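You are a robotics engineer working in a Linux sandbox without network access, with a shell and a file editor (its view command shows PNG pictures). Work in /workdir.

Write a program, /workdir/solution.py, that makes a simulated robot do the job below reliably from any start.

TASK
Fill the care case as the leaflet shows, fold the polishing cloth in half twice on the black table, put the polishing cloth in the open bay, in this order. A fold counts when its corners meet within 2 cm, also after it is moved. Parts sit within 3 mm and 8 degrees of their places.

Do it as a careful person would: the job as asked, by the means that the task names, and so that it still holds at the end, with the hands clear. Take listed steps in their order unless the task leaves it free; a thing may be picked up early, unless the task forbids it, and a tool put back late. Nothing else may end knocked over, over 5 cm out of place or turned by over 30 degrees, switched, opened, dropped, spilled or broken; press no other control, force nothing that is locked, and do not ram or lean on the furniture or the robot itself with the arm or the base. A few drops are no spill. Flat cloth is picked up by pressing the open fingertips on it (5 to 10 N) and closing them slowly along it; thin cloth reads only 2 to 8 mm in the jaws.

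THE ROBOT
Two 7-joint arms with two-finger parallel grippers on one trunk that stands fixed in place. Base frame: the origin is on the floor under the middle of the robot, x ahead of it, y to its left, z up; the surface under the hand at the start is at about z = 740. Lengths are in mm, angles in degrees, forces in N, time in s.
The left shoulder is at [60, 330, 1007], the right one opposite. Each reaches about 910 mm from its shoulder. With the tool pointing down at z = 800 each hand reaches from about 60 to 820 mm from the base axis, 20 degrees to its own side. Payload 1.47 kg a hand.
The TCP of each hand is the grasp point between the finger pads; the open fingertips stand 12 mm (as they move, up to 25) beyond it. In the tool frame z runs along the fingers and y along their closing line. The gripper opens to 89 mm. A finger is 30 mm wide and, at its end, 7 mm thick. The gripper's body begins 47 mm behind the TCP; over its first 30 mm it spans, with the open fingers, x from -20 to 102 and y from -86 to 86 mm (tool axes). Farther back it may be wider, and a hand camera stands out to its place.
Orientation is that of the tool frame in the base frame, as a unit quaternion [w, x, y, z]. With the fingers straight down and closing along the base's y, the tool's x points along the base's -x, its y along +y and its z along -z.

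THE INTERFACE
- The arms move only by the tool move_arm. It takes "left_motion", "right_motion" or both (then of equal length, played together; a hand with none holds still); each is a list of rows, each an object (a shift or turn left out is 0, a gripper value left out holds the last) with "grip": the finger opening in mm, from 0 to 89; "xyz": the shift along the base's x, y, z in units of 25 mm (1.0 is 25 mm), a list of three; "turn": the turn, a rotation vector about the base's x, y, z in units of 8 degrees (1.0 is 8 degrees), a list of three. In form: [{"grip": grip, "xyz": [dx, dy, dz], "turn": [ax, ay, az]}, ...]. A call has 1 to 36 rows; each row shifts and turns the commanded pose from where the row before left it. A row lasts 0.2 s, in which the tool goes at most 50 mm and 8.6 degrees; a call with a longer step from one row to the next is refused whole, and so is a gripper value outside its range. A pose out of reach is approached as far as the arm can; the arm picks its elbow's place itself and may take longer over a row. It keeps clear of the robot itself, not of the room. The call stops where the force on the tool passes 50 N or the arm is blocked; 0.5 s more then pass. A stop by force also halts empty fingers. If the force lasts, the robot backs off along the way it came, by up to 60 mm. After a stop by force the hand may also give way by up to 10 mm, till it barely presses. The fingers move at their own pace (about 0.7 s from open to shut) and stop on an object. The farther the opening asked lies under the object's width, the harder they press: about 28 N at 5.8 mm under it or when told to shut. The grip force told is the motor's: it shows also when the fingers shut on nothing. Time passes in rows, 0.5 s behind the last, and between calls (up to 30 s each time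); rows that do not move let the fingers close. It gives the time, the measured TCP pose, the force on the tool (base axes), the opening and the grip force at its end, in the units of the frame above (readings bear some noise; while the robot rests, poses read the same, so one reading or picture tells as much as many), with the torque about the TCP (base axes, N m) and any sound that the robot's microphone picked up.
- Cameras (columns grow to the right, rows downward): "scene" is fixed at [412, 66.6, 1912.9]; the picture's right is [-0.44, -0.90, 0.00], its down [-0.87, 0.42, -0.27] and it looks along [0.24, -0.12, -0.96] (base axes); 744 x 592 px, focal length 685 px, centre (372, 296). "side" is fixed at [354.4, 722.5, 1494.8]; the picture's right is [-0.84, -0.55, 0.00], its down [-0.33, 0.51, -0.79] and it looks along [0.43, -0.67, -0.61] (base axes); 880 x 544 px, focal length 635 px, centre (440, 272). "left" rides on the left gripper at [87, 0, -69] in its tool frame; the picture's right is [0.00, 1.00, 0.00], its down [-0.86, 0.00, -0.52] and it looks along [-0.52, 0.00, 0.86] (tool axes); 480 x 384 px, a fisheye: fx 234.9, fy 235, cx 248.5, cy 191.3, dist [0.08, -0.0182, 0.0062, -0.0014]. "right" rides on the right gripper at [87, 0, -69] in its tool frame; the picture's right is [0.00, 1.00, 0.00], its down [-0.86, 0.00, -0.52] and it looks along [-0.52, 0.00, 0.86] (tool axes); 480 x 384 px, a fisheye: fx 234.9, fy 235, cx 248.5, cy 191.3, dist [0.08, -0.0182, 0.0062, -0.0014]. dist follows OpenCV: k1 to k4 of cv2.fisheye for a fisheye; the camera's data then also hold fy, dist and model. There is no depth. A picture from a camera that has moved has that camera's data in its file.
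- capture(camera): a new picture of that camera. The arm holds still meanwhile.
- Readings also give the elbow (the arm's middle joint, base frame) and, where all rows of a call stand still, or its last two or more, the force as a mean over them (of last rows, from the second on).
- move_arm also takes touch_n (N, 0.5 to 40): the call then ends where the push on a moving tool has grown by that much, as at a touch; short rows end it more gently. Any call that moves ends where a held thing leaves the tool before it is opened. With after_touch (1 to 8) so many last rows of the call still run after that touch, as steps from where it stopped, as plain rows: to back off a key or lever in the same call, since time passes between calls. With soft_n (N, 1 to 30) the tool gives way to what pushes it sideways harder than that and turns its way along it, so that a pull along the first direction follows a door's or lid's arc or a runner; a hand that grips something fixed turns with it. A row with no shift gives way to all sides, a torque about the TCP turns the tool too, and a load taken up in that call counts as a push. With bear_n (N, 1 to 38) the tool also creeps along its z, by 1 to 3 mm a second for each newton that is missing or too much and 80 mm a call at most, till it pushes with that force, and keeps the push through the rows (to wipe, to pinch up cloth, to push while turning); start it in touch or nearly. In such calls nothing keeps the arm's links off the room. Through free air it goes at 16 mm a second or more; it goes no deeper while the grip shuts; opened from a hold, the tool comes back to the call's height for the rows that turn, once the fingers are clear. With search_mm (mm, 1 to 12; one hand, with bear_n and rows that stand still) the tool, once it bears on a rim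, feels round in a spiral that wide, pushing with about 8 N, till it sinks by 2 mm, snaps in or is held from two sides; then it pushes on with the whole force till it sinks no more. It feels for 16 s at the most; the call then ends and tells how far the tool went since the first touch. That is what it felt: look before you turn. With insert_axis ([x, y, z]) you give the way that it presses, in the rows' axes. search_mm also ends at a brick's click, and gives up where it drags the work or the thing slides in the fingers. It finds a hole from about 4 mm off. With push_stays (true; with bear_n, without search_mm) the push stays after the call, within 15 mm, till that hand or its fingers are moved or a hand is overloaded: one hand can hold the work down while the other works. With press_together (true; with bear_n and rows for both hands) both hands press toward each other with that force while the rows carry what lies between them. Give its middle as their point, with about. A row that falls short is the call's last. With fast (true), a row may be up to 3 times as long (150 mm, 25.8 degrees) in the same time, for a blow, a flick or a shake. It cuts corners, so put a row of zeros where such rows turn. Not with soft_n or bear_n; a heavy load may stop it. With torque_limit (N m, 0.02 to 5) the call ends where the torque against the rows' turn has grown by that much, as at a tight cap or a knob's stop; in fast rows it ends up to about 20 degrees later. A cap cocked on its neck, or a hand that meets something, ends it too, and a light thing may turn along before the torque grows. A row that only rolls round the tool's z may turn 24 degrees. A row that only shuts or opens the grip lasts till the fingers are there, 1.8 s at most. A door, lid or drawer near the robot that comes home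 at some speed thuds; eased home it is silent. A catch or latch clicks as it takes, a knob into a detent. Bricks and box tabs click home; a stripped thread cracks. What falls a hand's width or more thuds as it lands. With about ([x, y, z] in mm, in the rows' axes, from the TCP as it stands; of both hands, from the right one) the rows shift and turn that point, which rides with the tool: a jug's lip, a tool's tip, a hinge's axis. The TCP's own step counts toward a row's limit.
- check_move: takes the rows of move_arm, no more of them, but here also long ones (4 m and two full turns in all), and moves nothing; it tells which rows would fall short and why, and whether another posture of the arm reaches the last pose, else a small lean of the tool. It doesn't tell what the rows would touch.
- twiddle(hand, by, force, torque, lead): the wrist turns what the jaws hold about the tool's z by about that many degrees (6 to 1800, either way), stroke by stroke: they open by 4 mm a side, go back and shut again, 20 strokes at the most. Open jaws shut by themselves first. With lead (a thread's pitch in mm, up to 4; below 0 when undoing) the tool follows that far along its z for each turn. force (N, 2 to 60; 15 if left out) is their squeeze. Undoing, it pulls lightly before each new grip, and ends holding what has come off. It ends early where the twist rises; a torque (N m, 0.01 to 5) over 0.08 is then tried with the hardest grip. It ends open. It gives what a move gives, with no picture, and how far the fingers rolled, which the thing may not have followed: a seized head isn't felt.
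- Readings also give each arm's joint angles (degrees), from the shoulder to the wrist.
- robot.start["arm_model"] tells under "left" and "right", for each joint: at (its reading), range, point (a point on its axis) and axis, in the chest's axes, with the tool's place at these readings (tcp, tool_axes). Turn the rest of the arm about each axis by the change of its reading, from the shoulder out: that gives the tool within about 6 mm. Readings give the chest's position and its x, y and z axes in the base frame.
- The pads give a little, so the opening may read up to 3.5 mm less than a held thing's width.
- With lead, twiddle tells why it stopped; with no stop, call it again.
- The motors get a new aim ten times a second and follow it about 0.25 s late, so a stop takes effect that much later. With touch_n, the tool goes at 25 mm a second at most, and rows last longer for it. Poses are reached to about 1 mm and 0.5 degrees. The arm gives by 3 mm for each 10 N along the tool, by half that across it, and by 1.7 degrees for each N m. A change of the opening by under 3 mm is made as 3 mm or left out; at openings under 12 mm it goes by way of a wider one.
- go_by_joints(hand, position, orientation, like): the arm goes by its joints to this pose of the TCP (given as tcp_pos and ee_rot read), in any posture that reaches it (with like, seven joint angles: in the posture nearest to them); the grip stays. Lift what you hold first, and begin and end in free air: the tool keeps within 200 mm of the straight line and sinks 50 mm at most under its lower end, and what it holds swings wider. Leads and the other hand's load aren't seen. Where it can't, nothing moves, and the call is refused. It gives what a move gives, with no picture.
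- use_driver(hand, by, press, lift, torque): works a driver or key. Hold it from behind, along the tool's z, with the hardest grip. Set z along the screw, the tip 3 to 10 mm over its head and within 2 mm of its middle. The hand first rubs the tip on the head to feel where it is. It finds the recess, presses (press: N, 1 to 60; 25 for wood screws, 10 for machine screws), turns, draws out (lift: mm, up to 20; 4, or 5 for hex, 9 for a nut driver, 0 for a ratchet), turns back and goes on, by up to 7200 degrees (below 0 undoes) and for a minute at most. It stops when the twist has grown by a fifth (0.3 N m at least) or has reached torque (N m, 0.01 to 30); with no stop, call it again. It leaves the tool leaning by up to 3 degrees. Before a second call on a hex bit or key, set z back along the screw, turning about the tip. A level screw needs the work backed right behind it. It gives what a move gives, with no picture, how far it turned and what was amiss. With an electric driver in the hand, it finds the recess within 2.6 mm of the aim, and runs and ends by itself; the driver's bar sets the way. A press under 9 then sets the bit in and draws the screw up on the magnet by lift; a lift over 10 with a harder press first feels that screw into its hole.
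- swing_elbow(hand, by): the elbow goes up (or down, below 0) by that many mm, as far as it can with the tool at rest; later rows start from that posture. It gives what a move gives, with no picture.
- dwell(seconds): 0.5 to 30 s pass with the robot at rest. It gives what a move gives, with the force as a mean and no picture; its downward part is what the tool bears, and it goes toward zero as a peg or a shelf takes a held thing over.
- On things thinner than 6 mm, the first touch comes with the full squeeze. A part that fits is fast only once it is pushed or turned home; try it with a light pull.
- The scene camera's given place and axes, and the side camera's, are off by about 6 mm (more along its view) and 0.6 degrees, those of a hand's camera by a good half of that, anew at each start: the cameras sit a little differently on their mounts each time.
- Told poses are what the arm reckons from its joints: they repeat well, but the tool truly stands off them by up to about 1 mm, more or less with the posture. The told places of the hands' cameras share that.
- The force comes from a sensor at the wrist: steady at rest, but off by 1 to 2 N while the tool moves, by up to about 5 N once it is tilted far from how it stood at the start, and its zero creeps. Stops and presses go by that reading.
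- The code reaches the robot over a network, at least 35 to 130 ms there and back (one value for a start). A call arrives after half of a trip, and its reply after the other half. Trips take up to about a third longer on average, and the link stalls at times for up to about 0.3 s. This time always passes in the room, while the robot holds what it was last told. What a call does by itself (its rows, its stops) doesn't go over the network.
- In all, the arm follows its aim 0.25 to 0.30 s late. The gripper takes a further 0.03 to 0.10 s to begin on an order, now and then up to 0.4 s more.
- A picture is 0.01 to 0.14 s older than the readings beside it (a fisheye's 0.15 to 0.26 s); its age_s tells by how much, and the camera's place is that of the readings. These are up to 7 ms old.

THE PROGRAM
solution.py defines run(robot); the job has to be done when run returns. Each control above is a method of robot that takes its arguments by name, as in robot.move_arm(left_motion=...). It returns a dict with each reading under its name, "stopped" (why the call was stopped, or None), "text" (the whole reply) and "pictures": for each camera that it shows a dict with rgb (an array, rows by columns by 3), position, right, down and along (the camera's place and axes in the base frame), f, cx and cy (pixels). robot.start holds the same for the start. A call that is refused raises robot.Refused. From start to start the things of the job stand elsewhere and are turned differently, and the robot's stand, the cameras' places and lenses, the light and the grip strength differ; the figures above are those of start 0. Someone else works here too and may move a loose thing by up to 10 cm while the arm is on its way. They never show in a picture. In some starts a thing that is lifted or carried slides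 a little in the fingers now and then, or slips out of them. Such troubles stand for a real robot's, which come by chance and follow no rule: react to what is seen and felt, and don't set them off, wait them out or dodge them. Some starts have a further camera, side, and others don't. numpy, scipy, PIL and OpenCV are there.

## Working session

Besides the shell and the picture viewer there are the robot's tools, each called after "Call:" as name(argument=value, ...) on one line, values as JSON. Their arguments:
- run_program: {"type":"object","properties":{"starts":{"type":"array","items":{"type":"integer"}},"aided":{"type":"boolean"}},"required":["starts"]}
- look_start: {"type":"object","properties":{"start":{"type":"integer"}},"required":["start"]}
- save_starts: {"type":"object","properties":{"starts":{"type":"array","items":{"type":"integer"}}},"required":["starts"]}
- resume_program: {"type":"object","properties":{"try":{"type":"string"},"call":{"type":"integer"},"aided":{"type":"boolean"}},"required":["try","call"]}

Start 0 reads:
time: 0.0
left_tcp_pos: [442.9, 134.6, 1013.0]
left_ee_rot: [0.0, -0.001, 1.0, 0.0]
left_force: [0.0, 0.0, 0.0]
left_wrist_torque: [0.0, 0.0, 0.0]
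left_finger_gap: 88.7
left_finger_force: 0.1
left_joint angles: [41.0, -9.3, -13.1, 119.1, -2.2, 70.0, -151.0]
left_elbow: [70.0, 337.2, 1303.9]
right_tcp_pos: [430.6, -171.0, 1056.4]
right_ee_rot: [0.001, 0.001, 1.0, 0.0]
right_force: [0.0, 0.0, 0.0]
right_wrist_torque: [0.0, 0.0, 0.0]
right_finger_gap: 88.7
right_finger_force: 0.2
right_joint angles: [84.4, -25.5, -49.9, 116.9, -19.5, 80.7, -139.2]
right_elbow: [89.9, -429.1, 1286.1]
chest position: [-0.1, -0.1, 1007.1]
chest axes: [[1.0, -0.0002, 0.0], [0.0002, 1.0, 0.0], [0.0, 0.0, 1.0]]
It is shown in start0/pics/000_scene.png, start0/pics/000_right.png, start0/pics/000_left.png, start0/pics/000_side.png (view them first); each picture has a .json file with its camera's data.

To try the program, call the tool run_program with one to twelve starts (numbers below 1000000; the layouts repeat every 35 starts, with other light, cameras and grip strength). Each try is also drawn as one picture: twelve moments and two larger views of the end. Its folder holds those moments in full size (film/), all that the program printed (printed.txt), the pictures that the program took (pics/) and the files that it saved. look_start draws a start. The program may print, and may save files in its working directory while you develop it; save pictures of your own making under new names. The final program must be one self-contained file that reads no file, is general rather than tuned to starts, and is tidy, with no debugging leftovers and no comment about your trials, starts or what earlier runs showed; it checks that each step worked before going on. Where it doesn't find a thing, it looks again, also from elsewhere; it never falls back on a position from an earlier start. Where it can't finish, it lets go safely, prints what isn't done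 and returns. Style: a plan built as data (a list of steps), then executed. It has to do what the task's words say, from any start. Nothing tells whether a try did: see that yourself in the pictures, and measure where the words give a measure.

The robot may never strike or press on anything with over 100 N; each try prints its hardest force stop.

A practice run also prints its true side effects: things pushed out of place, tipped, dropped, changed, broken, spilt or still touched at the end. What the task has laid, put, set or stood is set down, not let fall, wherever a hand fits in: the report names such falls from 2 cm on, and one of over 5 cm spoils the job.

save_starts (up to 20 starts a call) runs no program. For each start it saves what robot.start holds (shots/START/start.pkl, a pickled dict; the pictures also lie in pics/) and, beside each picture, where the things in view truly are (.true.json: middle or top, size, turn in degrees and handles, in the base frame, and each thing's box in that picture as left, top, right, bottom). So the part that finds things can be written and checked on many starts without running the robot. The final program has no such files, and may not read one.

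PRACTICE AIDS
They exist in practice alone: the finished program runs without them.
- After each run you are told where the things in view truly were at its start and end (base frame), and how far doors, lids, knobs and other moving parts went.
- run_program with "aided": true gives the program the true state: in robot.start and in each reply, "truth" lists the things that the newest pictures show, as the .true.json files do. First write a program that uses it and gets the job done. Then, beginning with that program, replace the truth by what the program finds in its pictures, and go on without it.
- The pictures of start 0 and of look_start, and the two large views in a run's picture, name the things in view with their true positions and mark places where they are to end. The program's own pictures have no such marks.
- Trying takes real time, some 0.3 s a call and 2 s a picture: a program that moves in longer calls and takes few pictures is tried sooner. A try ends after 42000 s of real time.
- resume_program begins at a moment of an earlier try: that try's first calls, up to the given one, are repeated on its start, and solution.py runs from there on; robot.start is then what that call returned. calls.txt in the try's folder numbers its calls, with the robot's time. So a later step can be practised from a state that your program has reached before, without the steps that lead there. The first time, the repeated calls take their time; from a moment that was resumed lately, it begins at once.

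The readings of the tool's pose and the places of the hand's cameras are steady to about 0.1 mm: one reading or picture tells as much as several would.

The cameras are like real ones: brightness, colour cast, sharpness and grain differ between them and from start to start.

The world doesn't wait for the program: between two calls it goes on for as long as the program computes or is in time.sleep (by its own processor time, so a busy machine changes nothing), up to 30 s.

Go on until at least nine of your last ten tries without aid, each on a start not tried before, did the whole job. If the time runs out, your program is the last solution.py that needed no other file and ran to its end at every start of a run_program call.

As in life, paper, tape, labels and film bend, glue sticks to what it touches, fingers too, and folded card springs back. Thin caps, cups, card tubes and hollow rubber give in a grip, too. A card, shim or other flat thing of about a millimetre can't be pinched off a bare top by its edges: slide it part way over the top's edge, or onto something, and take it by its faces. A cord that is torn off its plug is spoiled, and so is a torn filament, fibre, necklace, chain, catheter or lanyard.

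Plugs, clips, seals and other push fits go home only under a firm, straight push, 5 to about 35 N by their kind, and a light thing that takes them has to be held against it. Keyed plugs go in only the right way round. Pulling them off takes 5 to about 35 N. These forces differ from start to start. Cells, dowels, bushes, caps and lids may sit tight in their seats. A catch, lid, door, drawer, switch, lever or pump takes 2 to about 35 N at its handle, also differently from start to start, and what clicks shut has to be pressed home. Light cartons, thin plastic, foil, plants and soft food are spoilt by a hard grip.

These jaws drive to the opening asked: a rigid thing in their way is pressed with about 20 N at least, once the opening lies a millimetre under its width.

```bash
cd /workdir; ls -laR . | head -50; cat start0/pics/*.json; nproc; free -g; python3 -V
```

```text
.:
total 16
drwxr-xr-x  4 agent agent 4096 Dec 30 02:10 .
drwxr-xr-x 22 root  root  4096 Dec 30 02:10 ..
drwxr-xr-x  2 agent agent 4096 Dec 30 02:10 pics
drwxr-xr-x  3 agent agent 4096 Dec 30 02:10 start0

./pics:
total 8
drwxr-xr-x 2 agent agent 4096 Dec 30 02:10 .
drwxr-xr-x 4 agent agent 4096 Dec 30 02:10 ..

./start0:
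total 12
drwxr-xr-x 3 agent agent 4096 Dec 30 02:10 .
drwxr-xr-x 4 agent agent 4096 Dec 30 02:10 ..
drwxr-xr-x 2 agent agent 4096 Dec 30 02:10 pics

./start0/pics:
total 1664
drwxr-xr-x 2 agent agent   4096 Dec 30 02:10 .
drwxr-xr-x 3 agent agent   4096 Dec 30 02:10 ..
-rw-r--r-- 1 agent agent    268 Jan  1  1970 000_left.json
-rw-r--r-- 1 agent agent 282644 Jan  1  1970 000_left.png
-rw-r--r-- 1 agent agent    270 Jan  1  1970 000_right.json
-rw-r--r-- 1 agent agent 281849 Jan  1  1970 000_right.png
-rw-r--r-- 1 agent agent    196 Jan  1  1970 000_scene.json
-rw-r--r-- 1 agent agent 554814 Jan  1  1970 000_scene.png
-rw-r--r-- 1 agent agent    196 Jan  1  1970 000_side.json
-rw-r--r-- 1 agent agent 552478 Jan  1  1970 000_side.png
{"position": [357.1, 134.6, 1082.0], "right": [0.0004, 1.0, 0.0019], "down": [0.8563, -0.0013, 0.5165], "along": [0.5165, 0.0014, -0.8563], "f": 234.9, "cx": 248.5, "cy": 191.3, "fy": 235.0, "dist": [0.08, -0.0182, 0.0062, -0.0014], "model": "fisheye", "age_s": 0.203}{"position": [343.7, -170.5, 1125.4], "right": [0.0037, 1.0, 0.0022], "down": [0.8552, -0.0043, 0.5182], "along": [0.5182, -0.0001, -0.8552], "f": 234.9, "cx": 248.5, "cy": 191.3, "fy": 235.0, "dist": [0.08, -0.0182, 0.0062, -0.0014], "model": "fisheye", "age_s": 0.178}{"position": [412.0, 66.6, 1912.9], "right": [-0.4374, -0.8993, 0.0], "down": [-0.8653, 0.4209, -0.2722], "along": [0.2448, -0.1191, -0.9622], "f": 684.9, "cx": 372.0, "cy": 296.0, "age_s": 0.047}{"position": [354.4, 722.5, 1494.8], "right": [-0.8379, -0.5458, 0.0], "down": [-0.332, 0.5097, -0.7937], "along": [0.4332, -0.6651, -0.6083], "f": 634.7, "cx": 440.0, "cy": 272.0, "age_s": 0.028}2
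               total        used        free      shared  buff/cache   available
Mem:               3           0           3           0           0           3
Swap:              0           0           0
Python 3.13.15
```

View /workdir/start0/pics/000_scene.png

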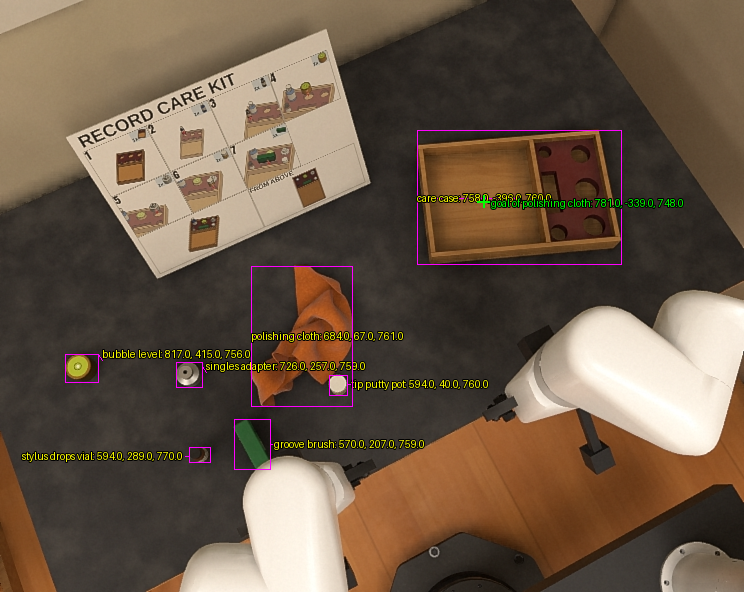

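View /workdir/start0/pics/000_side.png

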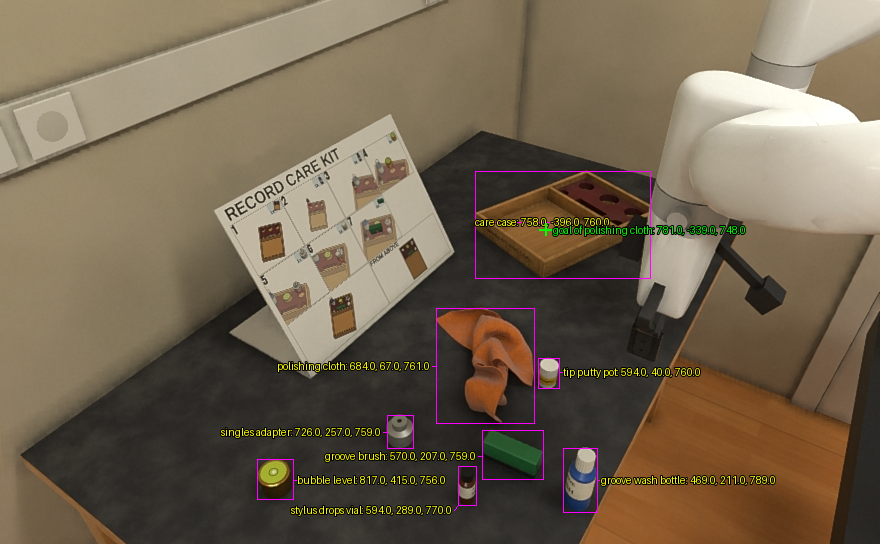

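View /workdir/start0/pics/000_left.png

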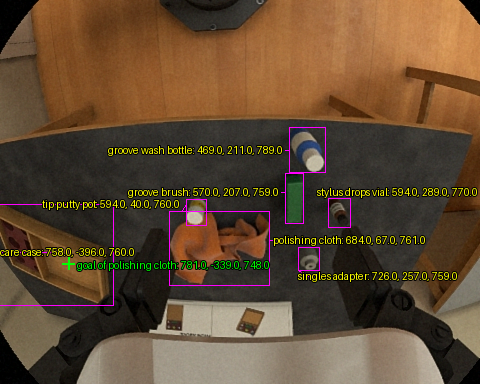

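View /workdir/start0/pics/000_right.png

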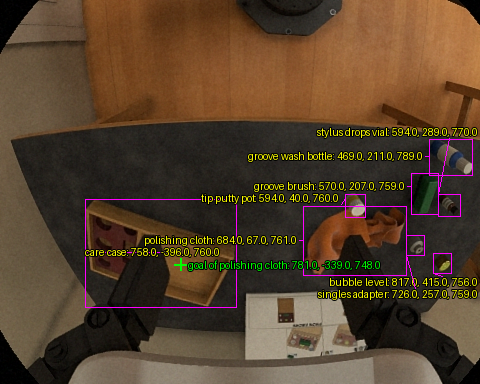

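Call:
save_starts(starts=[0,1,2,3,4,5,6,7,8,9,10,11,12,13,14,15,16,17,18,19])

```text
shots/0: start.pkl, pics/000_scene.true.json, pics/000_right.true.json, pics/000_left.true.json, pics/000_side.true.json
shots/1: start.pkl, pics/000_scene.true.json, pics/000_right.true.json, pics/000_left.true.json, pics/000_side.true.json
shots/2: start.pkl, pics/000_scene.true.json, pics/000_right.true.json, pics/000_left.true.json, pics/000_side.true.json
shots/3: start.pkl, pics/000_scene.true.json, pics/000_right.true.json, pics/000_left.true.json, pics/000_side.true.json
shots/4: start.pkl, pics/000_scene.true.json, pics/000_right.true.json, pics/000_left.true.json, pics/000_side.true.json
shots/5: start.pkl, pics/000_scene.true.json, pics/000_right.true.json, pics/000_left.true.json, pics/000_side.true.json
shots/6: start.pkl, pics/000_scene.true.json, pics/000_right.true.json, pics/000_left.true.json, pics/000_side.true.json
shots/7: start.pkl, pics/000_scene.true.json, pics/000_right.true.json, pics/000_left.true.json, pics/000_side.true.json
shots/8: start.pkl, pics/000_scene.true.json, pics/000_right.true.json, pics/000_left.true.json, pics/000_side.true.json
shots/9: start.pkl, pics/000_scene.true.json, pics/000_right.true.json, pics/000_left.true.json, pics/000_side.true.json
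shots/10: start.pkl, pics/000_scene.true.json, pics/000_right.true.json, pics/000_left.true.json, pics/000_side.true.json
shots/11: start.pkl, pics/000_scene.true.json, pics/000_right.true.json, pics/000_left.true.json, pics/000_side.true.json
shots/12: start.pkl, pics/000_scene.true.json, pics/000_right.true.json, pics/000_left.true.json, pics/000_side.true.json
shots/13: start.pkl, pics/000_scene.true.json, pics/000_right.true.json, pics/000_left.true.json, pics/000_side.true.json
shots/14: start.pkl, pics/000_scene.true.json, pics/000_right.true.json, pics/000_left.true.json, pics/000_side.true.json
shots/15: start.pkl, pics/000_scene.true.json, pics/000_right.true.json, pics/000_left.true.json, pics/000_side.true.json
shots/16: start.pkl, pics/000_scene.true.json, pics/000_right.true.json, pics/000_left.true.json, pics/000_side.true.json
shots/17: start.pkl, pics/000_scene.true.json, pics/000_right.true.json, pics/000_left.true.json, pics/000_side.true.json
shots/18: start.pkl, pics/000_scene.true.json, pics/000_right.true.json, pics/000_left.true.json, pics/000_side.true.json
shots/19: start.pkl, pics/000_scene.true.json, pics/000_right.true.json, pics/000_left.true.json, pics/000_side.true.json
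```

```bash
cd /workdir; ls -R shots/0; cat shots/0/pics/000_scene.true.json; echo; python3 -c "
import pickle
d=pickle.load(open('shots/0/start.pkl','rb'))
for k,v in d.items():
    if k=='pictures':
        for c,p in v.items(): print(c,{a:(b if a!='rgb' else b.shape) for a,b in p.items()})
    else: print(k,':',v)
"; pip list 2>/dev/null
```

```text
shots/0:
pics
start.pkl

shots/0/pics:
000_left.json
000_left.png
000_left.true.json
000_right.json
000_right.png
000_right.true.json
000_scene.json
000_scene.png
000_scene.true.json
000_side.json
000_side.png
000_side.true.json
{"time_s": 0.0, "things": [{"name": "care case", "centre": [758.0, -396.0, 760.0], "size": [216.0, 332.0, 40.0], "yaw": 158.0, "tilt": 0, "foot_top_z": [740.0, 780.0], "box": [417, 130, 621, 264]}, {"name": "groove wash bottle", "centre": [469.0, 211.0, 789.0], "size": [34.0, 34.0, 98.0], "yaw": 116.0, "tilt": 0, "foot_top_z": [740.0, 838.0]}, {"name": "stylus drops vial", "centre": [594.0, 289.0, 770.0], "size": [22.0, 22.0, 60.0], "yaw": -48.0, "tilt": 0, "foot_top_z": [740.0, 800.0], "box": [189, 447, 210, 462]}, {"name": "bubble level", "centre": [817.0, 415.0, 756.0], "size": [42.0, 42.0, 32.0], "yaw": 175.0, "tilt": 0, "foot_top_z": [740.0, 772.0], "box": [65, 354, 98, 382]}, {"name": "singles adapter", "centre": [726.0, 257.0, 759.0], "size": [38.0, 38.0, 38.0], "yaw": -72.0, "tilt": 0, "foot_top_z": [740.0, 778.0], "box": [176, 362, 202, 387]}, {"name": "tip putty pot", "centre": [594.0, 40.0, 760.0], "size": [28.0, 28.0, 40.0], "yaw": -169.0, "tilt": 0, "foot_top_z": [740.0, 780.0], "box": [329, 375, 347, 395]}, {"name": "groove brush", "centre": [570.0, 207.0, 759.0], "size": [80.0, 26.0, 38.0], "yaw": 5.0, "tilt": 0, "foot_top_z": [740.0, 778.0], "box": [234, 419, 270, 469]}, {"name":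 "polishing cloth", "centre": [684.0, 67.0, 761.0], "corners": [[824.0, 16.0, 746.0], [621.0, 167.0, 766.0], [610.0, 63.0, 743.0], [750.0, -39.0, 752.0]], "top_z": 798.0, "own_corners": [[615.0, 151.0, 741.0], [677.0, 60.0, 741.0], [824.0, 16.0, 746.0], [610.0, 63.0, 743.0]], "lies_open": 0.24, "box": [251, 266, 352, 406]}, {"name": "black table", "top": [800.0, -70.0, 740.0], "size": [1290.0, 710.0], "yaw": -90.0}, {"name": "open bay", "top": [781.0, -339.0, 748.0], "size": [200.0, 194.0], "yaw": 158.0}]}
stopped : None
text : time: 0.0
left_tcp_pos: [442.9, 134.6, 1013.0]
left_ee_rot: [0.0, -0.001, 1.0, 0.0]
left_force: [0.0, 0.0, 0.0]
left_wrist_torque: [0.0, 0.0, 0.0]
left_finger_gap: 88.7
left_finger_force: 0.1
left_joint angles: [41.0, -9.3, -13.1, 119.1, -2.2, 70.0, -151.0]
left_elbow: [70.0, 337.2, 1303.9]
right_tcp_pos: [430.6, -171.0, 1056.4]
right_ee_rot: [0.001, 0.001, 1.0, 0.0]
right_force: [0.0, 0.0, 0.0]
right_wrist_torque: [0.0, 0.0, 0.0]
right_finger_gap: 88.7
right_finger_force: 0.2
right_joint angles: [84.4, -25.5, -49.9, 116.9, -19.5, 80.7, -139.2]
right_elbow: [89.9, -429.1, 1286.1]
chest position: [-0.1, -0.1, 1007.1]
chest axes: [[1.0, -0.0002, 0.0], [0.0002, 1.0, 0.0], [0.0, 0.0, 1.0]]
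time : 0.0
left_tcp_pos : [442.9, 134.6, 1013.0]
left_ee_rot : [0.0, -0.001, 1.0, 0.0]
left_force : [0.0, 0.0, 0.0]
left_wrist_torque : [0.0, 0.0, 0.0]
left_finger_gap : 88.7
left_finger_force : 0.1
left_joint angles : [41.0, -9.3, -13.1, 119.1, -2.2, 70.0, -151.0]
left_elbow : [70.0, 337.2, 1303.9]
right_tcp_pos : [430.6, -171.0, 1056.4]
right_ee_rot : [0.001, 0.001, 1.0, 0.0]
right_force : [0.0, 0.0, 0.0]
right_wrist_torque : [0.0, 0.0, 0.0]
right_finger_gap : 88.7
right_finger_force : 0.2
right_joint angles : [84.4, -25.5, -49.9, 116.9, -19.5, 80.7, -139.2]
right_elbow : [89.9, -429.1, 1286.1]
chest position : [-0.1, -0.1, 1007.1]
chest axes : [[1.0, -0.0002, 0.0], [0.0002, 1.0, 0.0], [0.0, 0.0, 1.0]]
scene {'position': array([ 412. ,   66.6, 1912.9]), 'right': array([-0.4374, -0.8993,  0.    ]), 'down': array([-0.8653,  0.4209, -0.2722]), 'along': array([ 0.2448, -0.1191, -0.9622]), 'f': 684.9, 'cx': 372.0, 'cy': 296.0, 'age_s': 0.047, 'rgb': (592, 744, 3)}
right {'position': array([ 343.7, -170.5, 1125.4]), 'right': array([0.0037, 1.    , 0.0022]), 'down': array([ 0.8552, -0.0043,  0.5182]), 'along': array([ 5.182e-01, -1.000e-04, -8.552e-01]), 'f': 234.9, 'cx': 248.5, 'cy': 191.3, 'fy': 235.0, 'dist': array([ 0.08  , -0.0182,  0.0062, -0.0014]), 'model': 'fisheye', 'age_s': 0.178, 'rgb': (384, 480, 3)}
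left {'position': array([ 357.1,  134.6, 1082. ]), 'right': array([4.0e-04, 1.0e+00, 1.9e-03]), 'down': array([ 0.8563, -0.0013,  0.5165]), 'along': array([ 0.5165,  0.0014, -0.8563]), 'f': 234.9, 'cx': 248.5, 'cy': 191.3, 'fy': 235.0, 'dist': array([ 0.08  , -0.0182,  0.0062, -0.0014]), 'model': 'fisheye', 'age_s': 0.203, 'rgb': (384, 480, 3)}
side {'position': array([ 354.4,  722.5, 1494.8]), 'right': array([-0.8379, -0.5458,  0.    ]), 'down': array([-0.332 ,  0.5097, -0.7937]), 'along': array([ 0.4332, -0.6651, -0.6083]), 'f': 634.7, 'cx': 440.0, 'cy': 272.0, 'age_s': 0.028, 'rgb': (544, 880, 3)}
arm_model : {'left': {'at': [41.02, -9.29, -13.05, 119.1, -2.24, 70.03, -151.04], 'range': [[-175.0, 175.0], [-116.0, 118.0], [-175.0, 175.0], [-3.0, 181.0], [-175.0, 175.0], [-95.0, 178.0], [-175.0, 175.0]], 'point': [[60.0, 330.0, 0.0], [60.0, 330.0, 0.0], [24.3, 361.1, 289.2], [70.2, 336.9, 297.4], [376.6, 171.2, 252.9], [376.6, 171.2, 252.9], [443.0, 134.6, 155.8]], 'axis': [[0.0, 0.0, -1.0], [0.6563, 0.7545, 0.0], [0.1219, -0.106, -0.9869], [0.4712, 0.8813, -0.0365], [-0.8226, 0.454, 0.3424], [0.4832, 0.8755, 0.0002], [0.0008, -0.0006, 1.0]], 'slides': [False, False, False, False, False, False, False], 'tcp': [442.9, 134.7, 6.0], 'tool_axes': [[-1.0, -0.0012, 0.0008], [-0.0012, 1.0, 0.0006], [-0.0008, 0.0006, -1.0]]}, 'right': {'at': [84.35, -25.48, -49.86, 116.91, -19.47, 80.65, -139.2], 'range': [[-175.0, 175.0], [-116.0, 118.0], [-175.0, 175.0], [-3.0, 181.0], [-175.0, 175.0], [-95.0, 178.0], [-175.0, 175.0]], 'point': [[60.0, -330.0, 0.0], [60.0, -330.0, 0.0], [47.6, -455.4, 264.5], [90.5, -429.0, 279.1], [372.7, -220.6, 295.9], [372.7, -220.6, 295.9], [430.4, -171.0, 199.0]], 'axis': [[0.0, 0.0, 1.0], [-0.9951, 0.0984, 0.0], [-0.0424, -0.4281, 0.9027], [-0.5736, 0.7502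, 0.3289], [0.7486, 0.6431, -0.1613], [-0.6517, 0.7585, -0.0001], [0.001, 0.0007, -1.0]], 'slides': [False, False, False, False, False, False, False], 'tcp': [430.6, -170.9, 49.2], 'tool_axes': [[-1.0, 0.0023, -0.001], [0.0023, 1.0, 0.0007], [0.001, 0.0007, -1.0]]}}
```

Call:
save_starts(starts=[20,21,22,23,24,25,26,27,28,29,30,31,32,33,34,35,36,37,38,39])

```text
shots/20: start.pkl, pics/000_scene.true.json, pics/000_right.true.json, pics/000_left.true.json, pics/000_side.true.json
shots/21: start.pkl, pics/000_scene.true.json, pics/000_right.true.json, pics/000_left.true.json, pics/000_side.true.json
shots/22: start.pkl, pics/000_scene.true.json, pics/000_right.true.json, pics/000_left.true.json, pics/000_side.true.json
shots/23: start.pkl, pics/000_scene.true.json, pics/000_right.true.json, pics/000_left.true.json, pics/000_side.true.json
shots/24: start.pkl, pics/000_scene.true.json, pics/000_right.true.json, pics/000_left.true.json, pics/000_side.true.json
shots/25: start.pkl, pics/000_scene.true.json, pics/000_right.true.json, pics/000_left.true.json, pics/000_side.true.json
shots/26: start.pkl, pics/000_scene.true.json, pics/000_right.true.json, pics/000_left.true.json, pics/000_side.true.json
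shots/27: start.pkl, pics/000_scene.true.json, pics/000_right.true.json, pics/000_left.true.json, pics/000_side.true.json
shots/28: start.pkl, pics/000_scene.true.json, pics/000_right.true.json, pics/000_left.true.json, pics/000_side.true.json
shots/29: start.pkl, pics/000_scene.true.json, pics/000_right.true.json, pics/000_left.true.json, pics/000_side.true.json
shots/30: start.pkl, pics/000_scene.true.json, pics/000_right.true.json, pics/000_left.true.json, pics/000_side.true.json
shots/31: start.pkl, pics/000_scene.true.json, pics/000_right.true.json, pics/000_left.true.json, pics/000_side.true.json
shots/32: start.pkl, pics/000_scene.true.json, pics/000_right.true.json, pics/000_left.true.json, pics/000_side.true.json
shots/33: start.pkl, pics/000_scene.true.json, pics/000_right.true.json, pics/000_left.true.json, pics/000_side.true.json
shots/34: start.pkl, pics/000_scene.true.json, pics/000_right.true.json, pics/000_left.true.json, pics/000_side.true.json
shots/35: start.pkl, pics/000_scene.true.json, pics/000_right.true.json, pics/000_left.true.json, pics/000_side.true.json
shots/36: start.pkl, pics/000_scene.true.json, pics/000_right.true.json, pics/000_left.true.json, pics/000_side.true.json
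shots/37: start.pkl, pics/000_scene.true.json, pics/000_right.true.json, pics/000_left.true.json, pics/000_side.true.json
shots/38: start.pkl, pics/000_scene.true.json, pics/000_right.true.json, pics/000_left.true.json, pics/000_side.true.json
shots/39: start.pkl, pics/000_scene.true.json, pics/000_right.true.json, pics/000_left.true.json, pics/000_side.true.json
```

```bash
cd /workdir; mkdir -p tools view; cat > tools/common.py <<'E'
import pickle, json, glob, os, numpy as np, cv2
def load(s): return pickle.load(open(f'/workdir/shots/{s}/start.pkl','rb'))
def truth(s):
    out={}
    for f in sorted(glob.glob(f'/workdir/shots/{s}/pics/*.true.json')):
        for t in json.load(open(f))['things']: out.setdefault(t['name'],t)
    return out
def save(name,rgb): cv2.imwrite('/workdir/view/'+name,np.ascontiguousarray(rgb[...,::-1]))
def tile(ims,n):
    h=max(i.shape[0] for i in ims); w=max(i.shape[1] for i in ims)
    r=(len(ims)+n-1)//n
    o=np.zeros((r*h,n*w,3),np.uint8)
    for k,i in enumerate(ims): o[k//n*h:k//n*h+i.shape[0],k%n*w:k%n*w+i.shape[1]]=i
    return o
def label(im,t):
    im=np.ascontiguousarray(im).copy(); cv2.putText(im,str(t),(5,22),0,0.7,(255,255,0),2); return im
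E
cd tools; python3 -c "
from common import *
for s in range(40):
    d=load(s); t=truth(s)
    print(s,list(d['pictures']),d['pictures']['scene']['position'],d['pictures']['scene']['rgb'].shape,d['pictures']['scene']['f'])
    for k,v in t.items():
        print('   ',k,v.get('centre',v.get('top')),v.get('size'),v.get('yaw'),v.get('lies_open',''))
" > ../view/all.txt; head -130 ../view/all.txt
python3 -c "
from common import *
for b in range(0,36,6):
    save(f'sc{b}.png',tile([label(load(s)['pictures']['scene']['rgb'],s) for s in range(b,b+6)],3))
"
```

```text
0 ['scene', 'right', 'left', 'side'] [ 412.    66.6 1912.9] (592, 744, 3) 684.9
    care case [758.0, -396.0, 760.0] [216.0, 332.0, 40.0] 158.0 
    groove wash bottle [469.0, 211.0, 789.0] [34.0, 34.0, 98.0] 116.0 
    stylus drops vial [594.0, 289.0, 770.0] [22.0, 22.0, 60.0] -48.0 
    bubble level [817.0, 415.0, 756.0] [42.0, 42.0, 32.0] 175.0 
    singles adapter [726.0, 257.0, 759.0] [38.0, 38.0, 38.0] -72.0 
    tip putty pot [594.0, 40.0, 760.0] [28.0, 28.0, 40.0] -169.0 
    groove brush [570.0, 207.0, 759.0] [80.0, 26.0, 38.0] 5.0 
    polishing cloth [684.0, 67.0, 761.0] None None 0.24
    black table [800.0, -70.0, 740.0] [1290.0, 710.0] -90.0 
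    open bay [781.0, -339.0, 748.0] [200.0, 194.0] 158.0 
1 ['scene', 'right', 'left', 'side'] [ 841.   -93.7 1914.2] (592, 744, 3) 557.1
    care case [668.0, -293.0, 760.0] [216.0, 332.0, 40.0] 107.0 
    groove wash bottle [569.0, 278.0, 789.0] [34.0, 34.0, 98.0] 128.0 
    stylus drops vial [530.0, 510.0, 770.0] [22.0, 22.0, 60.0] -6.0 
    bubble level [627.0, 426.0, 756.0] [42.0, 42.0, 32.0] 90.0 
    singles adapter [445.0, 291.0, 759.0] [38.0, 38.0, 38.0] -22.0 
    tip putty pot [752.0, 194.0, 760.0] [28.0, 28.0, 40.0] 25.0 
    groove brush [443.0, 471.0, 759.0] [80.0, 26.0, 38.0] -10.0 
    polishing cloth [600.0, 55.0, 756.0] None None 0.3
    black table [750.0, -20.0, 740.0] [1290.0, 710.0] -90.0 
    open bay [727.0, -275.0, 748.0] [200.0, 194.0] 107.0 
2 ['scene', 'right', 'left', 'side'] [ 310.1  109.5 1936.9] (592, 744, 3) 610.8
    care case [714.0, -365.0, 760.0] [216.0, 332.0, 40.0] 110.0 
    groove wash bottle [781.0, 114.0, 789.0] [34.0, 34.0, 98.0] -48.0 
    stylus drops vial [549.0, 260.0, 770.0] [22.0, 22.0, 60.0] -32.0 
    bubble level [491.0, 469.0, 756.0] [42.0, 42.0, 32.0] 128.0 
    singles adapter [684.0, 526.0, 759.0] [38.0, 38.0, 38.0] -71.0 
    tip putty pot [563.0, 169.0, 760.0] [28.0, 28.0, 40.0] -47.0 
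    groove brush [603.0, 342.0, 759.0] [80.0, 26.0, 38.0] -25.0 
    polishing cloth [689.0, 132.0, 758.0] None None 0.27
    black table [800.0, 30.0, 740.0] [1290.0, 710.0] -90.0 
    open bay [771.0, -344.0, 748.0] [200.0, 194.0] 110.0 
3 ['scene', 'right', 'left', 'side'] [ 279.4  175.2 2213.3] (592, 744, 3) 813.3
    care case [523.0, -184.0, 760.0] [216.0, 332.0, 40.0] -2.0 
    groove wash bottle [438.0, 592.0, 789.0] [34.0, 34.0, 98.0] -61.0 
    stylus drops vial [383.0, 299.0, 770.0] [22.0, 22.0, 60.0] -146.0 
    bubble level [541.0, 310.0, 756.0] [42.0, 42.0, 32.0] -108.0 
    singles adapter [752.0, 386.0, 759.0] [38.0, 38.0, 38.0] 17.0 
    tip putty pot [669.0, 584.0, 760.0] [28.0, 28.0, 40.0] -111.0 
    groove brush [492.0, 412.0, 759.0] [80.0, 26.0, 38.0] 31.0 
    polishing cloth [500.0, 155.0, 756.0] None None 0.3
    black table [650.0, 80.0, 740.0] [1290.0, 710.0] -90.0 
    open bay [521.0, -244.0, 748.0] [200.0, 194.0] -2.0 
    care kit leaflet [801.0, 107.0, 873.0] [420.0, 193.0, 265.0] -101.0 
4 ['scene', 'right', 'left', 'side'] [ 792.9 -250.8 1898.1] (592, 744, 3) 647.3
    care case [553.0, -411.0, 760.0] [216.0, 332.0, 40.0] 54.0 
    groove wash bottle [396.0, 152.0, 789.0] [34.0, 34.0, 98.0] 54.0 
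    stylus drops vial [419.0, 318.0, 770.0] [22.0, 22.0, 60.0] -127.0 
    bubble level [356.0, -14.0, 756.0] [42.0, 42.0, 32.0] 114.0 
    singles adapter [640.0, 108.0, 759.0] [38.0, 38.0, 38.0] -142.0 
    tip putty pot [377.0, 381.0, 760.0] [28.0, 28.0, 40.0] 174.0 
    groove brush [574.0, 203.0, 759.0] [80.0, 26.0, 38.0] -36.0 
    polishing cloth [500.0, 5.0, 756.0] None None 0.3
    black table [650.0, -70.0, 740.0] [1290.0, 710.0] -90.0 
    open bay [603.0, -447.0, 748.0] [200.0, 194.0] 54.0 
5 ['scene', 'right', 'left', 'side'] [ 804.9 -208.7 1889.3] (592, 744, 3) 517.7
    care case [571.0, -311.0, 760.0] [216.0, 332.0, 40.0] 137.0 
    groove wash bottle [638.0, 171.0, 789.0] [34.0, 34.0, 98.0] 99.0 
    stylus drops vial [344.0, 491.0, 770.0] [22.0, 22.0, 60.0] -151.0 
    bubble level [444.0, 398.0, 756.0] [42.0, 42.0, 32.0] 68.0 
    singles adapter [664.0, 494.0, 759.0] [38.0, 38.0, 38.0] 24.0 
    tip putty pot [346.0, 214.0, 760.0] [28.0, 28.0, 40.0] 104.0 
    groove brush [396.0, 131.0, 759.0] [80.0, 26.0, 38.0] 177.0 
    polishing cloth [463.0, 67.0, 757.0] None None 0.25
    black table [650.0, 30.0, 740.0] [1290.0, 710.0] -90.0 
    open bay [612.0, -267.0, 748.0] [200.0, 194.0] 137.0 
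6 ['scene', 'right', 'left', 'side'] [ 694.6 -255.6 1903. ] (592, 744, 3) 553.2
    care case [561.0, -441.0, 760.0] [216.0, 332.0, 40.0] -163.0 
    groove wash bottle [439.0, 283.0, 789.0] [34.0, 34.0, 98.0] -110.0 
    stylus drops vial [728.0, 19.0, 770.0] [22.0, 22.0, 60.0] 132.0 
    bubble level [391.0, 193.0, 756.0] [42.0, 42.0, 32.0] 0.0 
    singles adapter [631.0, 353.0, 759.0] [38.0, 38.0, 38.0] -158.0 
    tip putty pot [408.0, 89.0, 760.0] [28.0, 28.0, 40.0] -75.0 
    groove brush [641.0, 201.0, 759.0] [80.0, 26.0, 38.0] -72.0 
    polishing cloth [547.0, -52.0, 757.0] None None 0.26
    black table [700.0, -70.0, 740.0] [1290.0, 710.0] -90.0 
    open bay [543.0, -383.0, 748.0] [200.0, 194.0] -163.0 
7 ['scene', 'right', 'left', 'side'] [ 359.9    8.5 1988.2] (592, 744, 3) 698.5
    care case [704.0, -376.0, 760.0] [216.0, 332.0, 40.0] -173.0 
    groove wash bottle [792.0, 260.0, 789.0] [34.0, 34.0, 98.0] 153.0 
    stylus drops vial [583.0, 297.0, 770.0] [22.0, 22.0, 60.0] 147.0 
    bubble level [549.0, 495.0, 756.0] [42.0, 42.0, 32.0] 134.0 
    singles adapter [622.0, 372.0, 759.0] [38.0, 38.0, 38.0] 136.0 
    tip putty pot [736.0, 412.0, 760.0] [28.0, 28.0, 40.0] 29.0 
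    groove brush [518.0, 378.0, 759.0] [80.0, 26.0, 38.0] 147.0 
    polishing cloth [613.0, 9.0, 762.0] None None 0.2
    black table [750.0, -20.0, 740.0] [1290.0, 710.0] -90.0 
    open bay [697.0, -316.0, 748.0] [200.0, 194.0] -173.0 
8 ['scene', 'right', 'left', 'side'] [ 740.5   62.8 1939.3] (592, 744, 3) 647.5
    care case [673.0, -273.0, 760.0] [216.0, 332.0, 40.0] 19.0 
    groove wash bottle [614.0, 468.0, 789.0] [34.0, 34.0, 98.0] -74.0 
    stylus drops vial [480.0, 73.0, 770.0] [22.0, 22.0, 60.0] -110.0 
    bubble level [759.0, 297.0, 756.0] [42.0, 42.0, 32.0] 19.0 
    singles adapter [530.0, 228.0, 759.0] [38.0, 38.0, 38.0] 104.0 
    tip putty pot [607.0, 357.0, 760.0] [28.0, 28.0, 40.0] 91.0 
    groove brush [472.0, 507.0, 759.0] [80.0, 26.0, 38.0] 51.0 
    polishing cloth [617.0, 133.0, 759.0] None None 0.26
    black table [750.0, 80.0, 740.0] [1290.0, 710.0] -90.0 
    open bay [693.0, -331.0, 748.0] [200.0, 194.0] 19.0 
9 ['scene', 'right', 'left', 'side'] [ 653.9 -112.7 1821.6] (592, 744, 3) 593.8
    care case [677.0, -228.0, 760.0] [216.0, 332.0, 40.0] 2.0 
    groove wash bottle [582.0, 236.0, 789.0] [34.0, 34.0, 98.0] 120.0 
    stylus drops vial [494.0, 360.0, 770.0] [22.0, 22.0, 60.0] -30.0 
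    bubble level [604.0, 407.0, 756.0] [42.0, 42.0, 32.0] 157.0 
    singles adapter [782.0, 80.0, 759.0] [38.0, 38.0, 38.0] -25.0 
    tip putty pot [759.0, 208.0, 760.0] [28.0, 28.0, 40.0] -59.0 
    groove brush [763.0, 363.0, 759.0] [80.0, 26.0, 38.0] 42.0 
    polishing cloth [614.0, 101.0, 764.0] None None 0.19
    black table [800.0, 30.0, 740.0] [1290.0, 710.0] -90.0 
    open bay [679.0, -289.0, 748.0] [200.0, 194.0] 2.0 
10 ['scene', 'right', 'left', 'side'] [ 313.9  -66.5 1957. ] (592, 744, 3) 660.6
    care case [697.0, -252.0, 760.0] [216.0, 332.0, 40.0] 40.0 
    groove wash bottle [827.0, 291.0, 789.0] [34.0, 34.0, 98.0] 7.0 
    stylus drops vial [485.0, 482.0, 770.0] [22.0, 22.0, 60.0] 102.0 
    bubble level [549.0, 458.0, 756.0] [42.0, 42.0, 32.0] 124.0 
    singles adapter [499.0, 365.0, 759.0] [38.0, 38.0, 38.0] 161.0 
    tip putty pot [674.0, 340.0, 760.0] [28.0, 28.0, 40.0] -103.0 
    groove brush [731.0, 427.0, 759.0] [80.0, 26.0, 38.0] 116.0 
    polishing cloth [688.0, 42.0, 760.0] None None 0.24
    black table [800.0, 30.0, 740.0] [1290.0, 710.0] -90.0 
    open bay [736.0, -299.0, 748.0] [200.0, 194.0] 40.0 
11 ['scene', 'right', 'left', 'side'] [ 584.5 -315.5 1975.5] (592, 744, 3) 479.6
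    care case [546.0, -489.0, 760.0] [216.0, 332.0, 40.0] 49.0 
    groove wash bottle [716.0, 121.0, 789.0] [34.0, 34.0, 98.0] -60.0 
    stylus drops vial [600.0, 79.0, 770.0] [22.0, 22.0, 60.0] 20.0 
    bubble level [582.0, 315.0, 756.0] [42.0, 42.0, 32.0] -85.0 
    singles adapter [337.0, 358.0, 759.0] [38.0, 38.0, 38.0] 172.0 
    tip putty pot [351.0, 119.0, 760.0] [28.0, 28.0, 40.0] 74.0 
    groove brush [454.0, 239.0, 759.0] [80.0, 26.0, 38.0] 34.0 
```

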